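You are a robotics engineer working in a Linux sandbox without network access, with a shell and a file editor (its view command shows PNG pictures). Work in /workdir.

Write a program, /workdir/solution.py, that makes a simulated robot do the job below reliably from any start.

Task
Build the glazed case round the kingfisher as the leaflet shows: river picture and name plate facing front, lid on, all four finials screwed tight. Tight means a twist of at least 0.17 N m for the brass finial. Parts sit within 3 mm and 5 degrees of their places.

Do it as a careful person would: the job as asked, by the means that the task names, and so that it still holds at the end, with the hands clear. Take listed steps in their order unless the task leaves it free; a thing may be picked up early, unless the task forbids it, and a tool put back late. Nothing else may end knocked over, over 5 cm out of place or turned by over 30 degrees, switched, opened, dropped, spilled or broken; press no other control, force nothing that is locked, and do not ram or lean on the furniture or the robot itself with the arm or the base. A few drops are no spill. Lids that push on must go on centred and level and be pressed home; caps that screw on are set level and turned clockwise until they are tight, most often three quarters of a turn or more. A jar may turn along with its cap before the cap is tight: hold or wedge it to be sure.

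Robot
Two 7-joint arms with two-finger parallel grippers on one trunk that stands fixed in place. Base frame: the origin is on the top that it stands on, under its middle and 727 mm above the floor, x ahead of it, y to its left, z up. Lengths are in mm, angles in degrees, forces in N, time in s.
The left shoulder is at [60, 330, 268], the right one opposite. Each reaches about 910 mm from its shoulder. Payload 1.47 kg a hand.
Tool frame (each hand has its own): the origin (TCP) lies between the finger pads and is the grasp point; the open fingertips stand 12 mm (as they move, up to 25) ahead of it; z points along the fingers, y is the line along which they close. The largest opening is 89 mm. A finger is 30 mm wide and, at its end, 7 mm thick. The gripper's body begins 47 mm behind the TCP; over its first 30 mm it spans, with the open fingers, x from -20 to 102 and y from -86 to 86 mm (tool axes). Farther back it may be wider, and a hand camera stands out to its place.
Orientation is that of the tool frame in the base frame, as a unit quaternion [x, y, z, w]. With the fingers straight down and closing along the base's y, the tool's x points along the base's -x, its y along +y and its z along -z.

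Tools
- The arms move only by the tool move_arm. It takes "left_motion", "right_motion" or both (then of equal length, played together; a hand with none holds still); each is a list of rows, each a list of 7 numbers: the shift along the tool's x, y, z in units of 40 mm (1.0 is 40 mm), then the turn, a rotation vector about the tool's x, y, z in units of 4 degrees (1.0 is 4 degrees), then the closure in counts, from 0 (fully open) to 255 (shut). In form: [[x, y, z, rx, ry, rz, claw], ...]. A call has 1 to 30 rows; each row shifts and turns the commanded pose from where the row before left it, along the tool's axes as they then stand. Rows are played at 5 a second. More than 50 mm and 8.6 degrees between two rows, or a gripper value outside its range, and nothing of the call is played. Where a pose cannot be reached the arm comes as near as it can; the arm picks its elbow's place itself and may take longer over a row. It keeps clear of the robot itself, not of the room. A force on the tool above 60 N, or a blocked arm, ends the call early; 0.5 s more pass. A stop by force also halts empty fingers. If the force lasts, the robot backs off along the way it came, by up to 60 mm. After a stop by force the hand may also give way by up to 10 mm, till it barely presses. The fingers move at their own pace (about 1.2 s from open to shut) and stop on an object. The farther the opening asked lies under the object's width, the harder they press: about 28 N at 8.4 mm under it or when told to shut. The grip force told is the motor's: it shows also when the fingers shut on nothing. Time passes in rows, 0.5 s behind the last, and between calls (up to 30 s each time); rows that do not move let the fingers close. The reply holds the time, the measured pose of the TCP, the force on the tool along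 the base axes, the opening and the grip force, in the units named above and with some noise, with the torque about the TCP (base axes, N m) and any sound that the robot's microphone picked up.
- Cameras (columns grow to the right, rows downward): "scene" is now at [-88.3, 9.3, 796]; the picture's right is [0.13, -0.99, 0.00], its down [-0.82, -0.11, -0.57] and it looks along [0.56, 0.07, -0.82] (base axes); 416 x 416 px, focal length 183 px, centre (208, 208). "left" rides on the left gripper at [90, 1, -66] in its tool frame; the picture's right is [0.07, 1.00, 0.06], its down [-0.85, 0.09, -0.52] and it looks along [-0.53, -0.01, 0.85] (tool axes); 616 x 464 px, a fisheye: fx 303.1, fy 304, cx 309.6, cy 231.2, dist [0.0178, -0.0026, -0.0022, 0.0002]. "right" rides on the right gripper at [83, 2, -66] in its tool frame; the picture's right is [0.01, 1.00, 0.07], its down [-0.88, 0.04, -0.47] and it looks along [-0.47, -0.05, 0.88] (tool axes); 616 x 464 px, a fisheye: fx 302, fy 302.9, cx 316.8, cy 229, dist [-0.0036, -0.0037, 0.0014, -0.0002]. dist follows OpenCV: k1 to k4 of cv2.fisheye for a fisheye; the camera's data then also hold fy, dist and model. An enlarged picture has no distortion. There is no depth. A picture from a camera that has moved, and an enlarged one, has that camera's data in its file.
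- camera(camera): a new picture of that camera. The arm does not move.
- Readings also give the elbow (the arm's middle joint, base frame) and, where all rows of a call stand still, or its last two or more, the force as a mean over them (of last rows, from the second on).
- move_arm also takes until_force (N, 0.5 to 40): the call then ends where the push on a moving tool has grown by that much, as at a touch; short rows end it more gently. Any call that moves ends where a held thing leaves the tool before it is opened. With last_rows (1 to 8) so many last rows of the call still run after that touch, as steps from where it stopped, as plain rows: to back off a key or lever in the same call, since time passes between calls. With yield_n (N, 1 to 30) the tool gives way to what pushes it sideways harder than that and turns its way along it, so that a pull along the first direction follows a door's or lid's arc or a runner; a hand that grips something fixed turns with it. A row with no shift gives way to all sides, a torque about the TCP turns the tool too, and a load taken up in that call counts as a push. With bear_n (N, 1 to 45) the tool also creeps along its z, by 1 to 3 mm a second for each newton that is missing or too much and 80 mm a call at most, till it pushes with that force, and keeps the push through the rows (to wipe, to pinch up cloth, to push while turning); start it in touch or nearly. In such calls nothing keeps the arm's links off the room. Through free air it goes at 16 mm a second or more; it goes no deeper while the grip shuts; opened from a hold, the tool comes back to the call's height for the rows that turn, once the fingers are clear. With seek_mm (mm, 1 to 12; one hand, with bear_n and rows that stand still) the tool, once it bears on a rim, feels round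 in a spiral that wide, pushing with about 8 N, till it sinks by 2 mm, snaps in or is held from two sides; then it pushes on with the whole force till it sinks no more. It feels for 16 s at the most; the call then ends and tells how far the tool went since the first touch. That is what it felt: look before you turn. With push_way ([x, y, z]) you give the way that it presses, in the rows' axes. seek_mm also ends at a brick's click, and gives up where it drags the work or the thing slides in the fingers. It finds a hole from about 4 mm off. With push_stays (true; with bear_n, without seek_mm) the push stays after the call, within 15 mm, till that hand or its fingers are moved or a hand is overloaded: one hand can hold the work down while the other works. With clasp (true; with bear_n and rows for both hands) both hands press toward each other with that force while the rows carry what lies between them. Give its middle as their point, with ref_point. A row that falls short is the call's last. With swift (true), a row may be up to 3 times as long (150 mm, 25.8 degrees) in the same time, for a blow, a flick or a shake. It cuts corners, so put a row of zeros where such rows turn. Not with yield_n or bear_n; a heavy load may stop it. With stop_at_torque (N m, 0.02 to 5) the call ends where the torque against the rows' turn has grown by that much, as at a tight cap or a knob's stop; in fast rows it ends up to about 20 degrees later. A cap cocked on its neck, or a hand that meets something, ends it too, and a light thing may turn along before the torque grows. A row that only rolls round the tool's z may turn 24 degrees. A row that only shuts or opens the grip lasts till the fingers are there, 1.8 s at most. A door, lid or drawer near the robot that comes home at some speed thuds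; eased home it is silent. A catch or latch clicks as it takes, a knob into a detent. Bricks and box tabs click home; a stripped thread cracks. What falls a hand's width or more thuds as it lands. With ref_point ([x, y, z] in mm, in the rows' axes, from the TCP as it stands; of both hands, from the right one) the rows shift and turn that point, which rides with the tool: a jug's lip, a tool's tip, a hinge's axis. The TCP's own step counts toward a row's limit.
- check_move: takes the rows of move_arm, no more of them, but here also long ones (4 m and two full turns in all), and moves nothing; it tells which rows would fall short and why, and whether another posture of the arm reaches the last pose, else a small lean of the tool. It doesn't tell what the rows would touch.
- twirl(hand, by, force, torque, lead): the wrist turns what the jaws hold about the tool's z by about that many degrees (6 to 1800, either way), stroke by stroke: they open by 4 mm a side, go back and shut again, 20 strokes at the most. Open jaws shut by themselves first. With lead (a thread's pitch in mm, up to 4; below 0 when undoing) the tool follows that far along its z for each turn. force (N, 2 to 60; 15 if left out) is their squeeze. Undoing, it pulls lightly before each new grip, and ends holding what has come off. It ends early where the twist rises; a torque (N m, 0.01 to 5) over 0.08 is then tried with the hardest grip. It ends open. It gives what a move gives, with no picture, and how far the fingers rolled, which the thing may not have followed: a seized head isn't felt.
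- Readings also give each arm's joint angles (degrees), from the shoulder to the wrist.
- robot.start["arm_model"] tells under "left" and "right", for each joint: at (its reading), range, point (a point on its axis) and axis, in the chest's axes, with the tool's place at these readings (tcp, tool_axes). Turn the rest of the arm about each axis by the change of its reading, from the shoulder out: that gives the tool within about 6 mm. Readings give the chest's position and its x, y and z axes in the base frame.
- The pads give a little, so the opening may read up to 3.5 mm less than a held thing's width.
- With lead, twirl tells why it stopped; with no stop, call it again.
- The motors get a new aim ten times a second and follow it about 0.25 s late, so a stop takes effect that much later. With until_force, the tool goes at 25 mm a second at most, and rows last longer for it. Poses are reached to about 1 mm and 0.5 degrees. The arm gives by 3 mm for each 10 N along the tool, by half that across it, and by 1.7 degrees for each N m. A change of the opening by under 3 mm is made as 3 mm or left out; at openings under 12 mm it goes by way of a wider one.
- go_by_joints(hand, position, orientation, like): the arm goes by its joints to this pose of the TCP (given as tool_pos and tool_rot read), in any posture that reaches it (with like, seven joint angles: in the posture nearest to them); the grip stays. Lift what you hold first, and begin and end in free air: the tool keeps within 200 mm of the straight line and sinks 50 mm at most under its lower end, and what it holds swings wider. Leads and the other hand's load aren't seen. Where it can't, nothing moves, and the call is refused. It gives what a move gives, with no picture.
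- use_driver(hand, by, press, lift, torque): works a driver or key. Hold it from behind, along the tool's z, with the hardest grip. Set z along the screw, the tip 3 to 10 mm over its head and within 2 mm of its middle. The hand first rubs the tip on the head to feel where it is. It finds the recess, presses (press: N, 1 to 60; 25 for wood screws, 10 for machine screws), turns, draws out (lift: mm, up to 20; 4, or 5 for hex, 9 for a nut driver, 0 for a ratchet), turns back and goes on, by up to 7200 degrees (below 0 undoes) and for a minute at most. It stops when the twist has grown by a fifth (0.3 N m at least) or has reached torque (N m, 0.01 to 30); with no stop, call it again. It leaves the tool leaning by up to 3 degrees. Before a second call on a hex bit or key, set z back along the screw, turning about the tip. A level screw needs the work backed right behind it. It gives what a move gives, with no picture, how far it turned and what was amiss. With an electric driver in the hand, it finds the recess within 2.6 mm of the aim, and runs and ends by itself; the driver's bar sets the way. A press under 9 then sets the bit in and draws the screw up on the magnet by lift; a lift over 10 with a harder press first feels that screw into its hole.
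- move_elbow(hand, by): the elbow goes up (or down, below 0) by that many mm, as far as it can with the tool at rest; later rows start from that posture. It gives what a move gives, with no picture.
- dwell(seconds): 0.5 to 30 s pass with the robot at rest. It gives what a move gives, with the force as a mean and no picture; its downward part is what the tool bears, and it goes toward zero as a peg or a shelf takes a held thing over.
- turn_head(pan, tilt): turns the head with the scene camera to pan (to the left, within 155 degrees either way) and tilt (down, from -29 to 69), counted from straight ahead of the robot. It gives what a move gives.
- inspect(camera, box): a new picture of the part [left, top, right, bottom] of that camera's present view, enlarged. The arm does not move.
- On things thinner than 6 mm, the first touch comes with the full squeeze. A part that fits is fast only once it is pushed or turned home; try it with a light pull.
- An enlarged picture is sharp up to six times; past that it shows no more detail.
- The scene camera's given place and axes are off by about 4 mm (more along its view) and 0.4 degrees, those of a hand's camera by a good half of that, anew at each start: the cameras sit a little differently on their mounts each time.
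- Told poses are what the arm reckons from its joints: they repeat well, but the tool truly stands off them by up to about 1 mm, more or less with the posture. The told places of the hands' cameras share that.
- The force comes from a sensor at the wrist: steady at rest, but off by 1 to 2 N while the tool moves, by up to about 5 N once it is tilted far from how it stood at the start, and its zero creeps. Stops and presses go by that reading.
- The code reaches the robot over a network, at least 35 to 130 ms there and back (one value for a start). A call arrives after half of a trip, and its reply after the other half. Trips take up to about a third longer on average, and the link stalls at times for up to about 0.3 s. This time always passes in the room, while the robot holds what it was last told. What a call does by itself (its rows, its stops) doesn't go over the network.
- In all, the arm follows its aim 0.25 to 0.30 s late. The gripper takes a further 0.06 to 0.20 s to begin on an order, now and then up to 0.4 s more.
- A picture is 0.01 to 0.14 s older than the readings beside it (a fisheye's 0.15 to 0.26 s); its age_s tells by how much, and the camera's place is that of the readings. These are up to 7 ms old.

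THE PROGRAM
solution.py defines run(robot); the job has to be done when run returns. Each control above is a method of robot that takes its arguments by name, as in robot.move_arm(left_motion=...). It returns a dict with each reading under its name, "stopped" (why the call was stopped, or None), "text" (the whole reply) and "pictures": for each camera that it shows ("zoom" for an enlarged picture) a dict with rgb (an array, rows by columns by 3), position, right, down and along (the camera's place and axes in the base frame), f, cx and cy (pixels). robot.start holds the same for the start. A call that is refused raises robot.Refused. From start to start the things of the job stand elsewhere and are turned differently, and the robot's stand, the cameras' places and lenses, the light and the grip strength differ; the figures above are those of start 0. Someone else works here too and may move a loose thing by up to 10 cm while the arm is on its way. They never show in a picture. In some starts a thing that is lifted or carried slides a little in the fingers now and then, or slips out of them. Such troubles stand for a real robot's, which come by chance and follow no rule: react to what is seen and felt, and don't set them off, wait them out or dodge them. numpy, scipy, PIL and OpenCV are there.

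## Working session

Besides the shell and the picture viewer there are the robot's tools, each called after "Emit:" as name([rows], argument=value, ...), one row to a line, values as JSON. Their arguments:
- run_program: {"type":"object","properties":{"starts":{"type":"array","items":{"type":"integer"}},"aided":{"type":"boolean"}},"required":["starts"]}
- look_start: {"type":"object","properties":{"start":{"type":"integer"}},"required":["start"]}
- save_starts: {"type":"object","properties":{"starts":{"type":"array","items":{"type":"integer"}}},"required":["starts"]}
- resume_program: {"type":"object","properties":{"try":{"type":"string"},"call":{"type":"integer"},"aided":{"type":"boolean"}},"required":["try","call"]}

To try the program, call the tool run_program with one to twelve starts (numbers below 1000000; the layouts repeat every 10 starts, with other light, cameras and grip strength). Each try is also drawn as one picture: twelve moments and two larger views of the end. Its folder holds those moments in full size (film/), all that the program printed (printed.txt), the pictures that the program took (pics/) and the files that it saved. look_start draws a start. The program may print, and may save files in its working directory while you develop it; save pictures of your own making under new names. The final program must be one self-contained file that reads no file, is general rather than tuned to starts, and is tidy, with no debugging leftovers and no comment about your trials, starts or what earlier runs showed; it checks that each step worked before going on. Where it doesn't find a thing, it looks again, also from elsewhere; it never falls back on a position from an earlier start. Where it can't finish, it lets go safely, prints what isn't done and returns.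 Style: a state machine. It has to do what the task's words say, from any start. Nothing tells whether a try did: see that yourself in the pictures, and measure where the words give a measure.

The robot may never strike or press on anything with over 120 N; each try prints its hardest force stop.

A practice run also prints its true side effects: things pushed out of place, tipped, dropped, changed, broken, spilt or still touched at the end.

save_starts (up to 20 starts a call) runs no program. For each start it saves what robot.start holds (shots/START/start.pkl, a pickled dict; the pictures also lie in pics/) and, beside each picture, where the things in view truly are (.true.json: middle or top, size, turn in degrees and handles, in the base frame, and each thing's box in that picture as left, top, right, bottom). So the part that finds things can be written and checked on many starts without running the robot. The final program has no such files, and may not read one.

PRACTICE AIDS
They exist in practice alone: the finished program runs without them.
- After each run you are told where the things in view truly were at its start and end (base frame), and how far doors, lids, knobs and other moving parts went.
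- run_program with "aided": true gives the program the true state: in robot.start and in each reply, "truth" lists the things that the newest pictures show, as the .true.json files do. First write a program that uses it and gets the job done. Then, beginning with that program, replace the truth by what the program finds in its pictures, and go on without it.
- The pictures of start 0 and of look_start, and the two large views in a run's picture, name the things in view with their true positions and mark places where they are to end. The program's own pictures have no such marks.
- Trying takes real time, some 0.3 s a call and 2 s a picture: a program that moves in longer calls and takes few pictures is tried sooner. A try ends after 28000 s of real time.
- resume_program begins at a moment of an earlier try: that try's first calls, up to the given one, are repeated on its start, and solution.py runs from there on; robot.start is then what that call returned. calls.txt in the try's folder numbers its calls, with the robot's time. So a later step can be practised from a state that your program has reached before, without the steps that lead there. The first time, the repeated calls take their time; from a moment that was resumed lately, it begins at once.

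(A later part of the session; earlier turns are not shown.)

View /workdir/runs/002_start1/pics/000_scene.png

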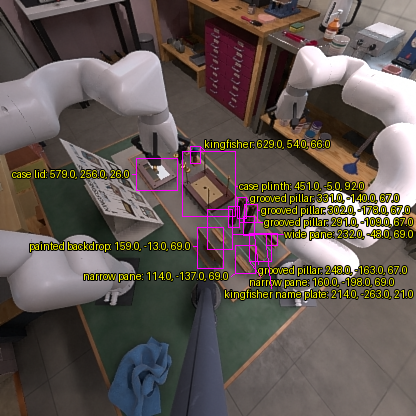

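View /workdir/runs/002_start1/pics/000_left.png

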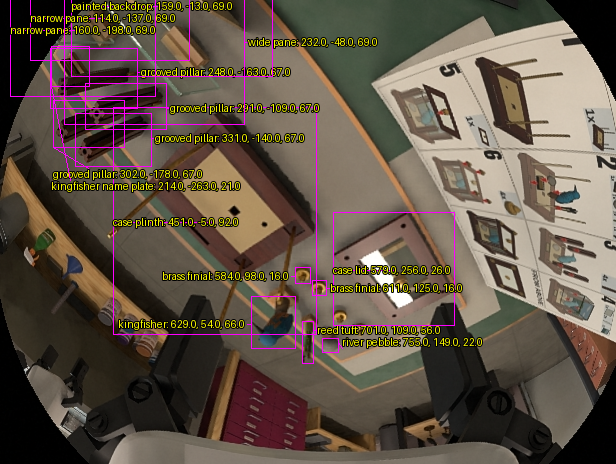

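```bash
cd /workdir; cat > lay.py <<'E'
import json,pickle,numpy as np,glob,sys
for s in [0,1,2,3,5,6,7,8,9,10,11,12]:
    seen={}
    for c in ['scene','left','right']:
        d=json.load(open(f'shots/{s}/pics/000_{c}.true.json'))
        for k in d:
            if k not in('things','time_s'): print(k,d[k])
        for t in d['things']: seen[(t['name'],tuple(t['centre']))]=t
    P=[t for t in seen.values() if t['name']=='case plinth'][0]
    st=pickle.load(open(f'shots/{s}/start.pkl','rb'))
    print('=== start',s,P['centre'],P['yaw'],P['size'],st['left_tool_pos'],st['right_tool_pos'],st['head pan, tilt'],st['arm_model']['left']['point'][0],st['chest position'], st['pictures']['scene']['position'])
    a=np.radians(P['yaw']);R=np.array([[np.cos(a),np.sin(a)],[-np.sin(a),np.cos(a)]])
    for k in sorted(seen):
        t=seen[k];p=R@(np.array(t['centre'][:2])-P['centre'][:2])
        print('  %-24s'%t['name'],t['centre'],np.round(p),t['size'],(t['yaw']-P['yaw']+180)%360-180,t['tilt'],t['foot_top_z'],{a:b for a,b in t.items() if a not in('name','centre','size','yaw','tilt','foot_top_z','box')})
E
python3 lay.py
```

```text
=== start 0 [525.0, 31.0, 88.0] 58.0 [201.0, 149.0, 173.0] [458.8, 657.8, 256.7] [549.3, -329.7, 257.2] [7.4, 55.5] [60.0, 330.0, 0.0] [0.1, -0.0, 267.8] [-88.3   9.3 796. ]
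  brass finial             [596.0, 193.0, 14.0] [175.  26.] [24.0, 23.0, 26.0] 30.0 0 [1.0, 27.0] {}
  brass finial             [631.0, 232.0, 14.0] [227.  17.] [24.0, 23.0, 26.0] -122.0 0 [1.0, 27.0] {}
  case lid                 [551.0, 313.0, 24.0] [253. 127.] [186.0, 125.0, 30.0] 0.0 0 [9.0, 39.0] {}
  case plinth              [525.0, 31.0, 88.0] [0. 0.] [201.0, 149.0, 173.0] 0.0 0 [1.0, 175.0] {}
  grooved pillar           [390.0, -159.0, 64.0] [-233.   14.] [21.0, 21.0, 126.0] -177.0 0 [1.0, 127.0] {}
  grooved pillar           [407.0, -124.0, 64.0] [-194.   18.] [21.0, 21.0, 126.0] 77.0 0 [1.0, 127.0] {}
  grooved pillar           [451.0, -173.0, 64.0] [-212.  -45.] [21.0, 21.0, 126.0] 48.0 0 [1.0, 127.0] {}
  grooved pillar           [460.0, -137.0, 64.0] [-177.  -34.] [21.0, 21.0, 126.0] -76.0 0 [1.0, 127.0] {}
  kingfisher               [666.0, 146.0, 63.0] [172. -59.] [74.0, 31.0, 116.0] 0.0 0 [5.0, 121.0] {}
  kingfisher name plate    [398.0, -286.0, 19.0] [-336.  -60.] [52.0, 5.0, 27.0] -180.0 0 [6.0, 33.0] {}
  narrow pane              [263.0, -206.0, 66.0] [-340.   97.] [83.0, 3.0, 120.0] 0.0 3 [6.0, 126.0] {}
  narrow pane              [326.0, -246.0, 66.0] [-340.   22.] [83.0, 3.0, 120.0] 0.0 3 [6.0, 126.0] {}
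  painted backdrop         [261.0, -78.0, 66.0] [-232.  166.] [144.0, 3.0, 120.0] 0.0 3 [6.0, 126.0] {}
  reed tuft                [713.0, 221.0, 53.0] [261. -59.] [17.0, 17.0, 93.0] -39.0 0 [6.0, 99.0] {}
  river pebble             [748.0, 276.0, 20.0] [326. -59.] [34.0, 34.0, 28.0] -123.0 0 [6.0, 34.0] {}
  wide pane                [340.0, -84.0, 66.0] [-196.   96.] [144.0, 3.0, 120.0] 0.0 3 [6.0, 126.0] {}
=== start 1 [451.0, -5.0, 92.0] 37.0 [207.0, 153.0, 178.0] [368.4, 133.7, 317.8] [665.4, -330.5, 216.5] [0.2, 59.2] [60.0, 330.0, 0.0] [-0.0, 0.1, 268.0] [-9.170e+01  3.000e-01  7.915e+02]
  brass finial             [584.0, 98.0, 16.0] [168.   2.] [25.0, 24.0, 27.0] -166.0 0 [3.0, 29.0] {}
  brass finial             [611.0, 125.0, 16.0] [206.   8.] [25.0, 24.0, 27.0] -71.0 0 [3.0, 29.0] {}
  case lid                 [579.0, 256.0, 26.0] [259. 131.] [192.0, 128.0, 31.0] 0.0 0 [10.0, 41.0] {}
  case plinth              [451.0, -5.0, 92.0] [0. 0.] [207.0, 153.0, 178.0] 0.0 0 [3.0, 181.0] {}
  grooved pillar           [248.0, -163.0, 67.0] [-257.   -4.] [21.0, 21.0, 129.0] -52.0 0 [3.0, 132.0] {}
  grooved pillar           [291.0, -109.0, 67.0] [-190.   13.] [21.0, 21.0, 129.0] 87.0 0 [3.0, 132.0] {}
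  grooved pillar           [302.0, -178.0, 67.0] [-223.  -48.] [21.0, 21.0, 129.0] 179.0 0 [3.0, 132.0] {}
  grooved pillar           [331.0, -140.0, 67.0] [-177.  -36.] [21.0, 21.0, 129.0] 93.0 0 [3.0, 132.0] {}
  kingfisher               [629.0, 54.0, 66.0] [178. -60.] [76.0, 32.0, 119.0] 0.0 0 [6.0, 126.0] {}
  kingfisher name plate    [214.0, -263.0, 21.0] [-345.  -63.] [54.0, 5.0, 28.0] 178.0 0 [7.0, 35.0] {}
  narrow pane              [114.0, -137.0, 69.0] [-349.   97.] [85.0, 3.0, 124.0] 0.0 3 [7.0, 131.0] {}
  narrow pane              [160.0, -198.0, 69.0] [-349.   21.] [85.0, 3.0, 124.0] 0.0 3 [7.0, 131.0] {}
  painted backdrop         [159.0, -13.0, 69.0] [-238.  169.] [148.0, 3.0, 124.0] 0.0 3 [7.0, 131.0] {}
  reed tuft                [701.0, 109.0, 56.0] [268. -59.] [17.0, 17.0, 96.0] -89.0 0 [8.0, 103.0] {}
  river pebble             [755.0, 149.0, 22.0] [335. -60.] [34.0, 34.0, 29.0] 161.0 0 [8.0, 36.0] {}
  wide pane                [232.0, -48.0, 69.0] [-201.   97.] [148.0, 3.0, 124.0] 0.0 3 [7.0, 131.0] {}
=== start 2 [535.0, -4.0, 88.0] 54.0 [201.0, 149.0, 173.0] [388.5, 560.4, 294.9] [549.6, -330.1, 294.2] [5.6, 49.7] [60.0, 330.0, 0.0] [-0.1, 0.1, 267.8] [-82.3   7.6 803.6]
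  brass finial             [628.0, 126.0, 14.0] [160.   1.] [24.0, 23.0, 26.0] -163.0 0 [1.0, 27.0] {}
  brass finial             [659.0, 172.0, 14.0] [215.   3.] [24.0, 23.0, 26.0] -151.0 0 [1.0, 27.0] {}
  case lid                 [581.0, 275.0, 24.0] [253. 127.] [186.0, 125.0, 30.0] 0.0 0 [9.0, 38.0] {}
  case plinth              [535.0, -4.0, 88.0] [0. 0.] [201.0, 149.0, 173.0] 0.0 0 [1.0, 175.0] {}
  grooved pillar           [386.0, -184.0, 64.0] [-233.   15.] [21.0, 21.0, 126.0] 65.0 0 [1.0, 127.0] {}
  grooved pillar           [418.0, -217.0, 64.0] [-241.  -31.] [21.0, 21.0, 126.0] 4.0 0 [1.0, 127.0] {}
  grooved pillar           [422.0, -136.0, 64.0] [-173.   14.] [21.0, 21.0, 126.0] 94.0 0 [1.0, 127.0] {}
  grooved pillar           [451.0, -179.0, 64.0] [-191.  -35.] [21.0, 21.0, 126.0] -172.0 0 [1.0, 127.0] {}
  kingfisher               [684.0, 100.0, 63.0] [172. -59.] [74.0, 31.0, 116.0] 0.0 0 [5.0, 121.0] {}
  kingfisher name plate    [385.0, -311.0, 19.0] [-337.  -59.] [52.0, 5.0, 27.0] -180.0 0 [6.0, 33.0] {}
  narrow pane              [257.0, -222.0, 66.0] [-340.   97.] [83.0, 3.0, 120.0] 0.0 3 [6.0, 126.0] {}
  narrow pane              [317.0, -266.0, 66.0] [-340.   22.] [83.0, 3.0, 120.0] 0.0 3 [6.0, 126.0] {}
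  painted backdrop         [343.0, -106.0, 66.0] [-195.   95.] [144.0, 3.0, 120.0] 0.0 3 [6.0, 126.0] {}
  reed tuft                [736.0, 171.0, 53.0] [260. -60.] [17.0, 17.0, 93.0] -37.0 0 [6.0, 99.0] {}
  river pebble             [775.0, 224.0, 20.0] [326. -60.] [34.0, 34.0, 28.0] -52.0 0 [6.0, 34.0] {}
  wide pane                [264.0, -94.0, 66.0] [-232.  166.] [144.0, 3.0, 120.0] 0.0 3 [6.0, 126.0] {}
=== start 3 [456.0, 20.0, 88.0] 39.0 [207.0, 153.0, 178.0] [367.3, 586.7, 305.2] [449.8, -216.3, 300.6] [1.9, 55.7] [60.0, 330.0, 0.0] [-0.1, -0.1, 268.0] [-88.    2.3 795.8]
  brass finial             [553.0, 151.0, 12.0] [158.  41.] [25.0, 24.0, 27.0] 75.0 0 [-1.0, 26.0] {}
  brass finial             [630.0, 176.0, 12.0] [233.  12.] [25.0, 24.0, 27.0] 174.0 0 [-1.0, 26.0] {}
  case lid                 [572.0, 286.0, 22.0] [258. 134.] [191.0, 128.0, 31.0] 0.0 0 [7.0, 37.0] {}
  case plinth              [456.0, 20.0, 88.0] [0. 0.] [207.0, 153.0, 178.0] 0.0 0 [-1.0, 177.0] {}
  grooved pillar           [275.0, -111.0, 64.0] [-223.   12.] [21.0, 21.0, 129.0] 38.0 0 [-1.0, 128.0] {}
  grooved pillar           [287.0, -189.0, 64.0] [-263.  -56.] [21.0, 21.0, 129.0] -141.0 0 [-1.0, 128.0] {}
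  grooved pillar           [322.0, -98.0, 64.0] [-178.   -7.] [21.0, 21.0, 129.0] 167.0 0 [-1.0, 128.0] {}
  grooved pillar           [342.0, -144.0, 64.0] [-192.  -56.] [21.0, 21.0, 129.0] 168.0 0 [-1.0, 128.0] {}
  kingfisher               [630.0, 87.0, 63.0] [177. -57.] [76.0, 32.0, 119.0] 0.0 0 [3.0, 122.0] {}
  kingfisher name plate    [230.0, -248.0, 18.0] [-344.  -66.] [54.0, 5.0, 28.0] -180.0 0 [4.0, 32.0] {}
  narrow pane              [124.0, -126.0, 66.0] [-350.   95.] [85.0, 3.0, 123.0] 0.0 3 [4.0, 127.0] {}
  narrow pane              [173.0, -186.0, 66.0] [-350.   18.] [85.0, 3.0, 123.0] 0.0 3 [4.0, 127.0] {}
  painted backdrop         [239.0, -32.0, 66.0] [-201.   96.] [148.0, 3.0, 123.0] 0.0 3 [4.0, 127.0] {}
  reed tuft                [701.0, 144.0, 52.0] [268. -58.] [17.0, 17.0, 96.0] 169.0 0 [4.0, 100.0] {}
  river pebble             [752.0, 187.0, 18.0] [335. -56.] [34.0, 34.0, 29.0] 111.0 0 [4.0, 33.0] {}
  wide pane                [164.0, -1.0, 66.0] [-240.  167.] [148.0, 3.0, 123.0] 0.0 3 [4.0, 127.0] {}
=== start 5 [436.0, 48.0, 91.0] 46.0 [201.0, 149.0, 173.0] [438.8, 680.3, 264.5] [348.4, -179.1, 329.0] [2.1, 61.6] [60.0, 330.0, 0.0] [0.1, -0.1, 268.1] [-94.7   2.3 788.6]
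  brass finial             [544.0, 177.0, 17.0] [168.  12.] [24.0, 23.0, 26.0] -78.0 0 [4.0, 31.0] {}
  brass finial             [563.0, 208.0, 17.0] [203.  20.] [24.0, 23.0, 26.0] -41.0 0 [4.0, 31.0] {}
  case lid                 [519.0, 317.0, 27.0] [251. 127.] [186.0, 125.0, 30.0] 0.0 0 [12.0, 42.0] {}
  case plinth              [436.0, 48.0, 91.0] [0. 0.] [201.0, 149.0, 173.0] 0.0 0 [4.0, 177.0] {}
  grooved pillar           [266.0, -110.0, 67.0] [-232.   13.] [20.0, 20.0, 125.0] -117.0 0 [4.0, 130.0] {}
  grooved pillar           [305.0, -137.0, 67.0] [-224.  -34.] [20.0, 20.0, 125.0] -158.0 0 [4.0, 130.0] {}
  grooved pillar           [316.0, -80.0, 67.0] [-175.   -3.] [20.0, 20.0, 125.0] 16.0 0 [4.0, 130.0] {}
  grooved pillar           [362.0, -121.0, 67.0] [-173.  -64.] [20.0, 20.0, 125.0] -173.0 0 [4.0, 130.0] {}
  kingfisher               [597.0, 131.0, 66.0] [172. -58.] [73.0, 31.0, 116.0] 0.0 0 [8.0, 124.0] {}
  kingfisher name plate    [248.0, -235.0, 23.0] [-334.  -61.] [52.0, 5.0, 27.0] -180.0 0 [9.0, 36.0] {}
  narrow pane              [133.0, -130.0, 69.0] [-339.   94.] [83.0, 3.0, 120.0] 0.0 3 [9.0, 129.0] {}
  narrow pane              [186.0, -182.0, 69.0] [-339.   20.] [83.0, 3.0, 120.0] 0.0 3 [9.0, 129.0] {}
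  painted backdrop         [233.0, -27.0, 69.0] [-195.   94.] [144.0, 3.0, 120.0] 0.0 3 [9.0, 129.0] {}
  reed tuft                [658.0, 195.0, 56.0] [260. -58.] [17.0, 17.0, 93.0] -136.0 0 [9.0, 102.0] {}
  river pebble             [704.0, 242.0, 23.0] [326. -58.] [33.0, 33.0, 28.0] 9.0 0 [9.0, 37.0] {}
  wide pane                [157.0, -5.0, 69.0] [-232.  164.] [144.0, 3.0, 120.0] 0.0 3 [9.0, 129.0] {}
=== start 6 [442.0, -10.0, 89.0] 39.0 [201.0, 149.0, 173.0] [376.2, 108.5, 336.4] [434.5, -272.4, 327.5] [-2.9, 59.2] [60.0, 330.0, 0.0] [0.1, 0.1, 268.1] [-90.6  -3.4 789.2]
  brass finial             [564.0, 86.0, 15.0] [155.  -2.] [24.0, 23.0, 26.0] 37.0 0 [2.0, 28.0] {}
  brass finial             [612.0, 120.0, 15.0] [214.  -6.] [24.0, 23.0, 26.0] -94.0 0 [2.0, 28.0] {}
  case lid                 [555.0, 249.0, 25.0] [251. 130.] [186.0, 125.0, 30.0] 0.0 0 [10.0, 39.0] {}
  case plinth              [442.0, -10.0, 89.0] [0. 0.] [201.0, 149.0, 173.0] 0.0 0 [2.0, 175.0] {}
  grooved pillar           [255.0, -148.0, 65.0] [-232.   10.] [20.0, 20.0, 126.0] -76.0 0 [2.0, 128.0] {}
  grooved pillar           [285.0, -215.0, 65.0] [-251.  -61.] [20.0, 20.0, 126.0] 16.0 0 [2.0, 128.0] {}
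  grooved pillar           [300.0, -129.0, 65.0] [-185.   -3.] [20.0, 20.0, 126.0] -155.0 0 [2.0, 128.0] {}
  grooved pillar           [346.0, -169.0, 65.0] [-175.  -63.] [20.0, 20.0, 126.0] 176.0 0 [2.0, 128.0] {}
  kingfisher               [612.0, 55.0, 64.0] [173. -56.] [73.0, 31.0, 116.0] 0.0 0 [6.0, 122.0] {}
  kingfisher name plate    [223.0, -270.0, 20.0] [-334.  -64.] [52.0, 5.0, 27.0] -180.0 0 [7.0, 34.0] {}
  narrow pane              [120.0, -152.0, 67.0] [-340.   92.] [83.0, 3.0, 120.0] 0.0 3 [7.0, 127.0] {}
  narrow pane              [167.0, -210.0, 67.0] [-340.   18.] [83.0, 3.0, 120.0] 0.0 3 [7.0, 127.0] {}
  painted backdrop         [232.0, -61.0, 67.0] [-195.   93.] [144.0, 3.0, 120.0] 0.0 3 [7.0, 127.0] {}
  reed tuft                [680.0, 111.0, 54.0] [261. -56.] [17.0, 17.0, 93.0] 2.0 0 [7.0, 100.0] {}
  river pebble             [731.0, 152.0, 21.0] [327. -56.] [33.0, 33.0, 28.0] 27.0 0 [7.0, 35.0] {}
  wide pane                [159.0, -30.0, 67.0] [-233.  163.] [144.0, 3.0, 120.0] 0.0 3 [7.0, 127.0] {}
=== start 7 [445.0, 30.0, 90.0] 44.0 [200.0, 148.0, 172.0] [454.4, 663.0, 269.7] [433.9, -240.8, 297.9] [3.4, 61.3] [60.0, 330.0, 0.0] [-0.1, -0.1, 267.9] [-94.3   4.  789. ]
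  brass finial             [559.0, 162.0, 17.0] [174.  16.] [24.0, 23.0, 26.0] 115.0 0 [4.0, 30.0] {}
  brass finial             [602.0, 188.0, 17.0] [223.   5.] [24.0, 23.0, 26.0] -54.0 0 [4.0, 30.0] {}
  case lid                 [535.0, 296.0, 26.0] [250. 129.] [185.0, 124.0, 30.0] 0.0 0 [11.0, 41.0] {}
  case plinth              [445.0, 30.0, 90.0] [0. 0.] [200.0, 148.0, 172.0] 0.0 0 [4.0, 176.0] {}
  grooved pillar           [271.0, -124.0, 67.0] [-232.   10.] [20.0, 20.0, 125.0] -28.0 0 [4.0, 129.0] {}
  grooved pillar           [310.0, -99.0, 67.0] [-187.    1.] [20.0, 20.0, 125.0] -169.0 0 [4.0, 129.0] {}
  grooved pillar           [331.0, -162.0, 67.0] [-215.  -59.] [20.0, 20.0, 125.0] 55.0 0 [4.0, 129.0] {}
  grooved pillar           [356.0, -125.0, 67.0] [-172.  -50.] [20.0, 20.0, 125.0] -180.0 0 [4.0, 129.0] {}
  kingfisher               [608.0, 108.0, 65.0] [171. -57.] [73.0, 31.0, 116.0] 0.0 0 [8.0, 123.0] {}
  kingfisher name plate    [250.0, -248.0, 22.0] [-333.  -65.] [52.0, 5.0, 27.0] -180.0 0 [9.0, 35.0] {}
  narrow pane              [138.0, -140.0, 68.0] [-339.   91.] [82.0, 3.0, 120.0] 0.0 3 [9.0, 128.0] {}
  narrow pane              [189.0, -193.0, 68.0] [-339.   17.] [82.0, 3.0, 120.0] 0.0 3 [9.0, 128.0] {}
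  painted backdrop         [240.0, -39.0, 68.0] [-195.   93.] [144.0, 3.0, 120.0] 0.0 3 [9.0, 128.0] {}
  reed tuft                [671.0, 170.0, 55.0] [260. -56.] [17.0, 17.0, 93.0] -12.0 0 [9.0, 102.0] {}
  river pebble             [718.0, 215.0, 23.0] [325. -57.] [33.0, 33.0, 28.0] -13.0 0 [9.0, 37.0] {}
  wide pane                [165.0, -16.0, 68.0] [-233.  161.] [144.0, 3.0, 120.0] 0.0 3 [9.0, 128.0] {}
=== start 8 [466.0, 7.0, 87.0] 48.0 [199.0, 148.0, 172.0] [383.9, 565.4, 365.8] [438.6, -233.5, 291.1] [7.4, 60.0] [60.0, 330.0, 0.0] [-0.1, 0.1, 267.7] [-93.3   8.6 790.5]
  brass finial             [569.0, 120.0, 14.0] [153.  -1.] [24.0, 23.0, 26.0] -25.0 0 [2.0, 27.0] {}
  brass finial             [601.0, 190.0, 14.0] [226.  22.] [24.0, 23.0, 26.0] -166.0 0 [2.0, 27.0] {}
  case lid                 [540.0, 277.0, 24.0] [250. 126.] [185.0, 124.0, 30.0] 0.0 0 [9.0, 38.0] {}
  case plinth              [466.0, 7.0, 87.0] [0. 0.] [199.0, 148.0, 172.0] 0.0 0 [2.0, 173.0] {}
  grooved pillar           [301.0, -179.0, 64.0] [-249.   -2.] [20.0, 20.0, 125.0] -135.0 0 [2.0, 126.0] {}
  grooved pillar           [335.0, -218.0, 64.0] [-255.  -53.] [20.0, 20.0, 125.0] -95.0 0 [2.0, 126.0] {}
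  grooved pillar           [342.0, -111.0, 64.0] [-171.   13.] [20.0, 20.0, 125.0] -180.0 0 [2.0, 126.0] {}
  grooved pillar           [386.0, -151.0, 64.0] [-171.  -46.] [20.0, 20.0, 125.0] -180.0 0 [2.0, 126.0] {}
  kingfisher               [623.0, 95.0, 63.0] [170. -58.] [73.0, 31.0, 115.0] -6.0 0 [5.0, 120.0] {}
  kingfisher name plate    [287.0, -280.0, 20.0] [-333.  -59.] [52.0, 5.0, 27.0] -180.0 0 [6.0, 33.0] {}
  narrow pane              [170.0, -178.0, 66.0] [-336.   96.] [82.0, 3.0, 119.0] 0.0 3 [6.0, 125.0] {}
  narrow pane              [224.0, -228.0, 66.0] [-337.   23.] [82.0, 3.0, 119.0] 0.0 3 [6.0, 125.0] {}
  painted backdrop         [266.0, -73.0, 66.0] [-193.   95.] [143.0, 3.0, 119.0] 0.0 3 [6.0, 125.0] {}
  reed tuft                [683.0, 159.0, 53.0] [258. -60.] [17.0, 17.0, 92.0] -45.0 0 [6.0, 99.0] {}
  river pebble             [726.0, 207.0, 20.0] [323. -59.] [33.0, 33.0, 28.0] -147.0 0 [6.0, 34.0] {}
  wide pane                [190.0, -53.0, 66.0] [-229.  165.] [143.0, 3.0, 119.0] 0.0 3 [6.0, 125.0] {}
=== start 9 [538.0, 124.0, 87.0] 76.0 [201.0, 149.0, 173.0] [413.8, 206.6, 267.9] [382.2, -87.0, 308.3] [11.1, 49.8] [60.0, 330.0, 0.0] [-0.1, 0.0, 267.8] [-83.4  15.  803.5]
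  brass finial             [573.0, 337.0, 13.0] [215.  18.] [24.0, 23.0, 26.0] 0.0 0 [0.0, 26.0] {}
  brass finial             [578.0, 266.0, 13.0] [147.  -4.] [24.0, 23.0, 26.0] -128.0 0 [0.0, 26.0] {}
  case lid                 [473.0, 398.0, 22.0] [250. 129.] [186.0, 125.0, 30.0] 0.0 0 [7.0, 37.0] {}
  case plinth              [538.0, 124.0, 87.0] [0. 0.] [201.0, 149.0, 173.0] 0.0 0 [0.0, 173.0] {}
  grooved pillar           [471.0, -99.0, 63.0] [-233.   11.] [20.0, 20.0, 126.0] -115.0 0 [0.0, 126.0] {}
  grooved pillar           [498.0, -53.0, 63.0] [-181.   -4.] [20.0, 20.0, 126.0] -163.0 0 [0.0, 126.0] {}
  grooved pillar           [527.0, -143.0, 63.0] [-262.  -54.] [20.0, 20.0, 126.0] -89.0 0 [0.0, 126.0] {}
  grooved pillar           [540.0, -74.0, 63.0] [-192.  -50.] [20.0, 20.0, 126.0] 169.0 0 [0.0, 126.0] {}
  kingfisher               [635.0, 277.0, 62.0] [172. -57.] [73.0, 31.0, 116.0] 0.0 0 [4.0, 120.0] {}
  kingfisher name plate    [519.0, -216.0, 18.0] [-334.  -64.] [52.0, 5.0, 27.0] -180.0 0 [5.0, 32.0] {}
  narrow pane              [366.0, -184.0, 65.0] [-340.   92.] [83.0, 3.0, 120.0] 0.0 3 [5.0, 125.0] {}
  narrow pane              [438.0, -202.0, 65.0] [-341.   18.] [83.0, 3.0, 120.0] 0.0 3 [5.0, 125.0] {}
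  painted backdrop         [324.0, -63.0, 65.0] [-233.  162.] [144.0, 3.0, 120.0] 0.0 3 [5.0, 125.0] {}
  reed tuft                [656.0, 363.0, 51.0] [260. -57.] [17.0, 17.0, 93.0] 79.0 0 [5.0, 98.0] {}
  river pebble             [671.0, 426.0, 19.0] [325. -56.] [33.0, 33.0, 28.0] 141.0 0 [5.0, 33.0] {}
  wide pane                [400.0, -44.0, 65.0] [-196.   93.] [144.0, 3.0, 120.0] 0.0 3 [5.0, 125.0] {}
=== start 10 [525.0, 31.0, 88.0] 58.0 [201.0, 149.0, 173.0] [379.7, 95.8, 304.4] [434.2, -330.5, 304.2] [-2.5, 47.2] [60.0, 330.0, 0.0] [0.0, -0.2, 268.1] [-79.7  -3.5 807.1]
  brass finial             [596.0, 193.0, 14.0] [175.  26.] [24.0, 23.0, 26.0] 30.0 0 [1.0, 27.0] {}
  brass finial             [631.0, 232.0, 14.0] [227.  17.] [24.0, 23.0, 26.0] -122.0 0 [1.0, 27.0] {}
  case lid                 [551.0, 313.0, 24.0] [253. 127.] [186.0, 125.0, 30.0] 0.0 0 [9.0, 39.0] {}
  case plinth              [525.0, 31.0, 88.0] [0. 0.] [201.0, 149.0, 173.0] 0.0 0 [1.0, 175.0] {}
  grooved pillar           [390.0, -159.0, 64.0] [-233.   14.] [21.0, 21.0, 126.0] -177.0 0 [1.0, 127.0] {}
  grooved pillar           [407.0, -124.0, 64.0] [-194.   18.] [21.0, 21.0, 126.0] 77.0 0 [1.0, 127.0] {}
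  grooved pillar           [451.0, -173.0, 64.0] [-212.  -45.] [21.0, 21.0, 126.0] 48.0 0 [1.0, 127.0] {}
  grooved pillar           [460.0, -137.0, 64.0] [-177.  -34.] [21.0, 21.0, 126.0] -76.0 0 [1.0, 127.0] {}
  kingfisher               [666.0, 146.0, 63.0] [172. -59.] [74.0, 31.0, 116.0] 0.0 0 [5.0, 121.0] {}
  kingfisher name plate    [398.0, -286.0, 19.0] [-336.  -60.] [52.0, 5.0, 27.0] -180.0 0 [6.0, 33.0] {}
  narrow pane              [263.0, -206.0, 66.0] [-340.   97.] [83.0, 3.0, 120.0] 0.0 3 [6.0, 126.0] {}
  narrow pane              [326.0, -246.0, 66.0] [-340.   22.] [83.0, 3.0, 120.0] 0.0 3 [6.0, 126.0] {}
  painted backdrop         [261.0, -78.0, 66.0] [-232.  166.] [144.0, 3.0, 120.0] 0.0 3 [6.0, 126.0] {}
  reed tuft                [713.0, 221.0, 53.0] [261. -59.] [17.0, 17.0, 93.0] -39.0 0 [6.0, 99.0] {}
  river pebble             [748.0, 276.0, 20.0] [326. -59.] [34.0, 34.0, 28.0] -123.0 0 [6.0, 34.0] {}
  wide pane                [340.0, -84.0, 66.0] [-196.   96.] [144.0, 3.0, 120.0] 0.0 3 [6.0, 126.0] {}
=== start 11 [451.0, -5.0, 92.0] 37.0 [207.0, 153.0, 178.0] [388.3, 560.0, 311.3] [549.5, -329.8, 311.4] [3.7, 60.4] [60.0, 330.0, 0.0] [0.0, 0.2, 267.9] [-93.3   4.4 790.1]
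  brass finial             [584.0, 98.0, 16.0] [168.   2.] [25.0, 24.0, 27.0] -166.0 0 [3.0, 29.0] {}
  brass finial             [611.0, 125.0, 16.0] [206.   8.] [25.0, 24.0, 27.0] -71.0 0 [3.0, 29.0] {}
  case lid                 [579.0, 256.0, 26.0] [259. 131.] [192.0, 128.0, 31.0] 0.0 0 [10.0, 41.0] {}
  case plinth              [451.0, -5.0, 92.0] [0. 0.] [207.0, 153.0, 178.0] 0.0 0 [3.0, 181.0] {}
  grooved pillar           [248.0, -163.0, 67.0] [-257.   -4.] [21.0, 21.0, 129.0] -52.0 0 [3.0, 132.0] {}
  grooved pillar           [291.0, -109.0, 67.0] [-190.   13.] [21.0, 21.0, 129.0] 87.0 0 [3.0, 132.0] {}
  grooved pillar           [302.0, -178.0, 67.0] [-223.  -48.] [21.0, 21.0, 129.0] 179.0 0 [3.0, 132.0] {}
  grooved pillar           [331.0, -140.0, 67.0] [-177.  -36.] [21.0, 21.0, 129.0] 93.0 0 [3.0, 132.0] {}
  kingfisher               [629.0, 54.0, 66.0] [178. -60.] [76.0, 32.0, 119.0] 0.0 0 [6.0, 126.0] {}
  kingfisher name plate    [214.0, -263.0, 21.0] [-345.  -63.] [54.0, 5.0, 28.0] 178.0 0 [7.0, 35.0] {}
  narrow pane              [114.0, -137.0, 69.0] [-349.   97.] [85.0, 3.0, 124.0] 0.0 3 [7.0, 131.0] {}
  narrow pane              [160.0, -198.0, 69.0] [-349.   21.] [85.0, 3.0, 124.0] 0.0 3 [7.0, 131.0] {}
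  painted backdrop         [159.0, -13.0, 69.0] [-238.  169.] [148.0, 3.0, 124.0] 0.0 3 [7.0, 131.0] {}
  reed tuft                [701.0, 109.0, 56.0] [268. -59.] [17.0, 17.0, 96.0] -89.0 0 [8.0, 103.0] {}
  river pebble             [755.0, 149.0, 22.0] [335. -60.] [34.0, 34.0, 29.0] 161.0 0 [8.0, 36.0] {}
  wide pane                [232.0, -48.0, 69.0] [-201.   97.] [148.0, 3.0, 124.0] 0.0 3 [7.0, 131.0] {}
=== start 12 [535.0, -4.0, 88.0] 54.0 [201.0, 149.0, 173.0] [482.9, 626.3, 306.4] [433.5, -330.2, 268.2] [-3.2, 54.0] [60.0, 330.0, 0.0] [-0.1, -0.0, 267.9] [-86.3  -4.1 797.9]
  brass finial             [628.0, 126.0, 14.0] [160.   1.] [24.0, 23.0, 26.0] -163.0 0 [1.0, 27.0] {}
  brass finial             [659.0, 172.0, 14.0] [215.   3.] [24.0, 23.0, 26.0] -151.0 0 [1.0, 27.0] {}
  case lid                 [581.0, 275.0, 24.0] [253. 127.] [186.0, 125.0, 30.0] 0.0 0 [9.0, 38.0] {}
  case plinth              [535.0, -4.0, 88.0] [0. 0.] [201.0, 149.0, 173.0] 0.0 0 [1.0, 175.0] {}
  grooved pillar           [386.0, -184.0, 64.0] [-233.   15.] [21.0, 21.0, 126.0] 65.0 0 [1.0, 127.0] {}
  grooved pillar           [418.0, -217.0, 64.0] [-241.  -31.] [21.0, 21.0, 126.0] 4.0 0 [1.0, 127.0] {}
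  grooved pillar           [422.0, -136.0, 64.0] [-173.   14.] [21.0, 21.0, 126.0] 94.0 0 [1.0, 127.0] {}
  grooved pillar           [451.0, -179.0, 64.0] [-191.  -35.] [21.0, 21.0, 126.0] -172.0 0 [1.0, 127.0] {}
  kingfisher               [684.0, 100.0, 63.0] [172. -59.] [74.0, 31.0, 116.0] 0.0 0 [5.0, 121.0] {}
  kingfisher name plate    [385.0, -311.0, 19.0] [-337.  -59.] [52.0, 5.0, 27.0] -180.0 0 [6.0, 33.0] {}
  narrow pane              [257.0, -222.0, 66.0] [-340.   97.] [83.0, 3.0, 120.0] 0.0 3 [6.0, 126.0] {}
  narrow pane              [317.0, -266.0, 66.0] [-340.   22.] [83.0, 3.0, 120.0] 0.0 3 [6.0, 126.0] {}
  painted backdrop         [343.0, -106.0, 66.0] [-195.   95.] [144.0, 3.0, 120.0] 0.0 3 [6.0, 126.0] {}
  reed tuft                [736.0, 171.0, 53.0] [260. -60.] [17.0, 17.0, 93.0] -37.0 0 [6.0, 99.0] {}
  river pebble             [775.0, 224.0, 20.0] [326. -60.] [34.0, 34.0, 28.0] -52.0 0 [6.0, 34.0] {}
  wide pane                [264.0, -94.0, 66.0] [-232.  166.] [144.0, 3.0, 120.0] 0.0 3 [6.0, 126.0] {}
```

```bash
cd /workdir; python3 -c "
import pickle,numpy as np
from PIL import Image
ims=[]
for s in [0,1,2,3,5,6,7,8,9]:
    st=pickle.load(open(f'shots/{s}/start.pkl','rb'))
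    ims.append(st['pictures']['scene']['rgb'])
g=np.vstack([np.hstack(ims[i:i+3]) for i in (0,3,6)])
Image.fromarray(g).resize((1600,1600),Image.LANCZOS).save('pics/scenes.png')
"; python3 -c "import cv2,scipy,numpy;print(cv2.__version__,scipy.__version__,numpy.__version__)"; pip list 2>/dev/null
```

```text
4.12.0 1.16.1 2.3.5
```

View /workdir/pics/scenes.png

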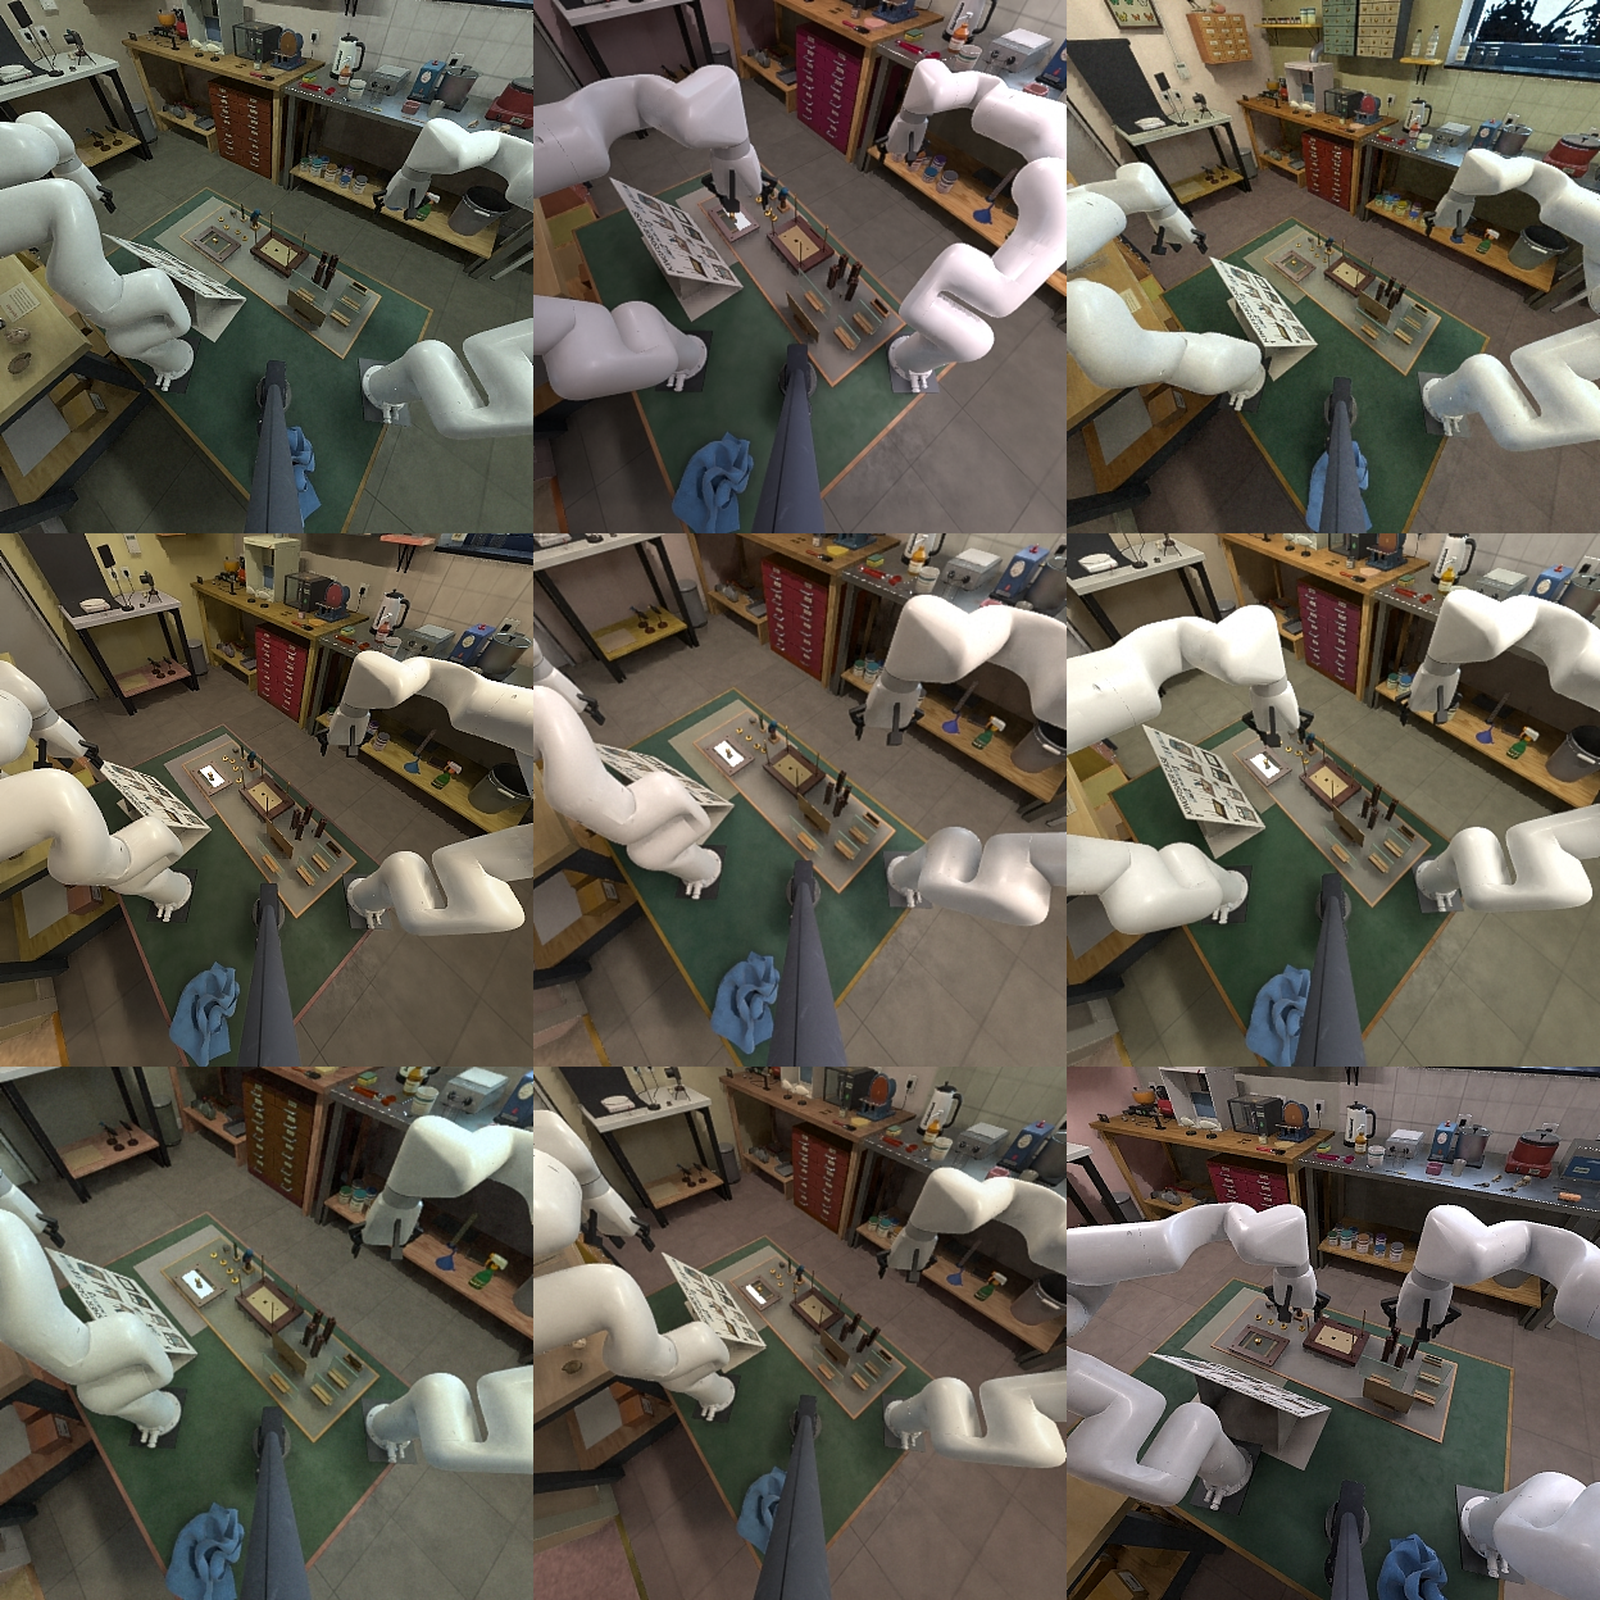

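```bash
cd /workdir; mkdir -p dev; cat > dev/base.py <<'E'
import numpy as np, cv2, pickle, json, time
from scipy.spatial.transform import Rotation as Rot
from PIL import Image

def down(yaw):
    """fingers down, tool x along base heading yaw (deg)"""
    a=np.radians(yaw); x=np.array([np.cos(a),np.sin(a),0]); z=np.array([0,0,-1.]); return np.c_[x,np.cross(z,x),z]
class Ex:
    def __init__(s,robot):
        s.r=robot; s.last=robot.start; s.claw={'left':0,'right':0}; s.n=0
        s.cam={}
        for h in('left','right'):
            if h in robot.start.get('pictures',{}):
                p=robot.start['pictures'][h]; P,R=s.pose(h)
                s.cam[h]=(R.T@(p['position']-P), R.T@np.c_[p['right'],p['down'],p['along']])
    def pose(s,h): return np.array(s.last[h+'_tool_pos']),Rot.from_quat(s.last[h+'_tool_rot']).as_matrix()
    def rows(s,h,pos,R,claw=None,step=45,ang=8):
        P0,R0=s.pose(h)
        if R is None: R=R0
        if claw is None: claw=s.claw[h]
        rv=Rot.from_matrix(R0.T@R).as_rotvec()
        n=int(max(1,np.ceil(np.linalg.norm(pos-P0)/step),np.ceil(np.degrees(np.linalg.norm(rv))/ang)))
        out=[]
        for i in range(n):
            Ri=R0@Rot.from_rotvec(rv*i/n).as_matrix()
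            out.append([float(v) for v in np.r_[Ri.T@(pos-P0)/n/40,np.degrees(rv)/n/4,claw]])
        return out
    def move(s,h,pos,R=None,claw=None,step=45,ang=8,**kw):
        rows=s.rows(h,np.array(pos,float),R,claw,step,ang)
        if claw is not None: s.claw[h]=claw
        for i in range(0,len(rows),30):
            s.last=s.r.move_arm(**{h+'_motion':rows[i:i+30]},**kw)
            if s.last['stopped']: print('STOP',s.last['stopped']); break
        P,_=s.pose(h); print('move',h,np.round(pos,1),'err',np.round(P-pos,1),'t',s.last['time'],'j',s.last[h+'_joint angles'])
        return s.last
    def save(s,name,res,key):
        p=res['pictures'][key]
        Image.fromarray(p['rgb']).save(name+'.png')
        pickle.dump((p,res.get('truth'),{k:v for k,v in s.last.items() if k not in('pictures','truth')}),open(name+'.pkl','wb'))
        return p
    def pic(s,c,name): return s.save(name,s.r.camera(camera=c),c)
    def zoom(s,c,box,name): return s.save(name,s.r.inspect(camera=c,box=[int(b) for b in box]),'zoom')
    def campose(s,h):
        P,R=s.pose(h); return P+R@s.cam[h][0],R@s.cam[h][1]
def project(p,X):
    X=np.atleast_2d(np.array(X,float)); C=(X-p['position'])@np.c_[p['right'],p['down'],p['along']]
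    if p.get('model')=='fisheye':
        r=np.hypot(C[:,0],C[:,1]); th=np.arctan2(r,C[:,2]); k=p['dist']
        td=th*(1+k[0]*th**2+k[1]*th**4+k[2]*th**6+k[3]*th**8); sc=td/np.maximum(r,1e-9)
    else: sc=1/C[:,2]
    return np.c_[p['cx']+p['f']*C[:,0]*sc,p['cy']+p.get('fy',p['f'])*C[:,1]*sc]
E
cat > dev/e1.py <<'E'
def run(robot):
    e=Ex(robot)
    print(robot.start['truth'])
    T=robot.start['truth']
    T=T['things'] if isinstance(T,dict) else T
    P=[t for t in T if t['name']=='case plinth'][0]
    yaw=P['yaw']; a=np.radians(yaw); R=np.array([[np.cos(a),-np.sin(a),0],[np.sin(a),np.cos(a),0],[0,0,1]]); O=np.array(P['centre'][:2]+[0])
    W=lambda *p: O+R@np.array(p,float)
    r=robot.inspect(camera='left',box=[380,20,616,256]); print(r['text']); print({k:(v if k!='rgb' else v.shape) for k,v in r['pictures']['zoom'].items()})
    e.move('left',W(250,20,300),down(yaw-90)@Rot.from_euler('y',-25,degrees=True).as_matrix())
    print(e.last['text']); print(e.last.keys(), e.last['pictures'].keys())
    p=e.pic('left','leaf')
    e.zoom('left',[108,32,508,432],'leafz')
    e.zoom('left',[108,100,308,300],'leafz1')
    e.zoom('left',[308,100,508,300],'leafz2')
E
cat dev/base.py dev/e1.py > solution.py
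```

```text
(no output)
```

Emit:
run_program(starts=[1], aided=true)

```text
start 1: the program ran to its end; ended at 5 s after 6 calls; force stops 0; side effects: none; picture: runs/003_start1/film.png
truly, at the start (base frame, mm): case plinth middle [451.0, -5.0, 92.0], turned 37.0 degrees; grooved pillar middle [331.0, -140.0, 67.0], turned 130.0 degrees; grooved pillar middle [302.0, -178.0, 67.0], turned -144.0 degrees; grooved pillar middle [291.0, -109.0, 67.0], turned 124.0 degrees; grooved pillar middle [248.0, -163.0, 67.0], turned -15.0 degrees; painted backdrop middle [159.0, -13.0, 69.0], turned 37.0 degrees; narrow pane middle [114.0, -137.0, 69.0], turned 37.0 degrees; narrow pane middle [160.0, -198.0, 69.0], turned 37.0 degrees; wide pane middle [232.0, -48.0, 69.0], turned 37.0 degrees; kingfisher middle [629.0, 54.0, 66.0], turned 37.0 degrees; reed tuft middle [701.0, 109.0, 56.0], turned -52.0 degrees; river pebble middle [755.0, 149.0, 22.0], turned -162.0 degrees; kingfisher name plate middle [214.0, -263.0, 21.0], turned -145.0 degrees; case lid middle [579.0, 256.0, 26.0], turned 37.0 degrees; brass finial middle [584.0, 98.0, 16.0], turned -129.0 degrees; brass finial middle [611.0, 125.0, 16.0], turned -34.0 degrees
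truly, at the end (base frame, mm): case plinth middle [451.0, -5.0, 92.0], turned 37.0 degrees; grooved pillar middle [331.0, -140.0, 67.0], turned 130.0 degrees; grooved pillar middle [302.0, -178.0, 67.0], turned -144.0 degrees; grooved pillar middle [291.0, -109.0, 67.0], turned 124.0 degrees; grooved pillar middle [248.0, -163.0, 67.0], turned -15.0 degrees; painted backdrop middle [159.0, -13.0, 69.0], turned 37.0 degrees; narrow pane middle [114.0, -137.0, 69.0], turned 37.0 degrees; narrow pane middle [160.0, -198.0, 69.0], turned 37.0 degrees; wide pane middle [232.0, -48.0, 69.0], turned 37.0 degrees; kingfisher middle [629.0, 54.0, 66.0], turned 37.0 degrees; reed tuft middle [701.0, 109.0, 56.0], turned -52.0 degrees; river pebble middle [755.0, 149.0, 22.0], turned -162.0 degrees; kingfisher name plate middle [214.0, -263.0, 21.0], turned -145.0 degrees; case lid middle [579.0, 256.0, 26.0], turned 37.0 degrees; brass finial middle [584.0, 98.0, 16.0], turned -129.0 degrees; brass finial middle [611.0, 125.0, 16.0], turned -34.0 degrees
e', 'centre': [755.0, 149.0, 22.0], 'size': [34.0, 34.0, 29.0], 'yaw': -162.0, 'tilt': 0, 'foot_top_z': [8.0, 36.0]}, {'name': 'kingfisher name plate', 'centre': [214.0, -263.0, 21.0], 'size': [54.0, 5.0, 28.0], 'yaw': -145.0, 'tilt': 0, 'foot_top_z': [7.0, 35.0]}, {'name': 'case lid', 'centre': [579.0, 256.0, 26.0], 'size': [192.0, 128.0, 31.0], 'yaw': 37.0, 'tilt': 0, 'foot_top_z': [10.0, 41.0]}, {'name': 'brass finial', 'centre': [584.0, 98.0, 16.0], 'size': [25.0, 24.0, 27.0], 'yaw': -129.0, 'tilt': 0, 'foot_top_z': [3.0, 29.0]}, {'name': 'brass finial', 'centre': [611.0, 125.0, 16.0], 'size': [25.0, 24.0, 27.0], 'yaw': -34.0, 'tilt': 0, 'foot_top_z': [3.0, 29.0]}]
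0.92 times; it has an f, cx and cy of its own
{'position': array([275.3, 131.9, 385.1]), 'right': array([-0.0114,  0.9992, -0.0382]), 'down': array([0.8518, 0.0297, 0.5231]), 'along': array([ 0.5238, -0.0267, -0.8514]), 'f': 271.4, 'cx': 33.9, 'cy': 581.7, 'age_s': 0.197, 'rgb': (616, 616, 3)}
move left [638.6 161.4 300. ] err [-24.9  -1.8   0.2] t 3.9 j [28.4, 55.2, -21.8, 22.5, 1.2, 121.3, -51.1]
time: 3.9
left_tool_pos: [613.7, 159.6, 300.2]
left_tool_rot: [0.828, -0.522, -0.183, -0.091]
left_ft_force: [0.2, -0.7, -0.3]
left_moment: [0.12, 0.03, -0.01]
left_width: 88.7
left_finger_force: 0.2
left_joint angles: [28.4, 55.2, -21.8, 22.5, 1.2, 121.3, -51.1]
left_elbow: [305.0, 219.0, 395.0]
left hand out of reach, approached as far as the arm can: row 16 (row 16: the arm is stretched; short by 9.0 mm and 4.0 degrees)
right_tool_pos: [665.4, -330.5, 216.4]
right_tool_rot: [0.0, 1.0, -0.001, 0.001]
right_ft_force: [0.0, 0.0, 0.0]
right_moment: [0.0, 0.0, 0.0]
right_width: 88.7
right_finger_force: 0.1
right_joint angles: [-40.1, 40.6, 58.8, 80.7, -34.8, 77.8, -160.3]
right_elbow: [251.0, -431.8, 473.0]
left joints allow a turn about the tool's z of: [130.0, -230.0]
chest position: [-0.0, 0.1, 268.0]
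chest axes: [[1.0, 0.0, 0.0], [0.0, 1.0, 0.0], [0.0, 0.0, 1.0]]
head pan, tilt: [0.2, 59.2]
dict_keys(['stopped', 'text', 'time', 'left_tool_pos', 'left_tool_rot', 'left_ft_force', 'left_moment', 'left_width', 'left_finger_force', 'left_joint angles', 'left_elbow', 'left hand out of reach, approached as far as the arm can', 'right_tool_pos', 'right_tool_rot', 'right_ft_force', 'right_moment', 'right_width', 'right_finger_force', 'right_joint angles', 'right_elbow', "left joints allow a turn about the tool's z of", 'chest position', 'chest axes', 'head pan, tilt', 'truth', 'pictures']) dict_keys([])
```

```bash
cd /workdir; ls -R runs/003_start1 | head -50; cat runs/003_start1/calls.txt
```

```text
runs/003_start1:
calls.txt
film
film.png
leaf.pkl
leaf.png
leafz.pkl
leafz.png
leafz1.pkl
leafz1.png
leafz2.pkl
leafz2.png
pics
printed.txt
solution.py

runs/003_start1/film:
00_0s.png
01_0s.png
02_0s.png
03_0s.png
04_0s.png
05_0s.png
06_5s.png
07_5s.png
08_5s.png
09_5s.png
10_5s.png
11_5s.png

runs/003_start1/pics:
000_left.json
000_left.png
000_right.json
000_right.png
000_scene.json
000_scene.png
001_zoom.json
001_zoom.png
003_left.json
003_left.png
004_zoom.json
004_zoom.png
005_zoom.json
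005_zoom.png
006_zoom.json
006_zoom.png
1 0.1 s inspect
2 3.9 s move_arm
3 3.9 s camera
4 4.1 s inspect
5 4.3 s inspect
6 4.5 s inspect
```

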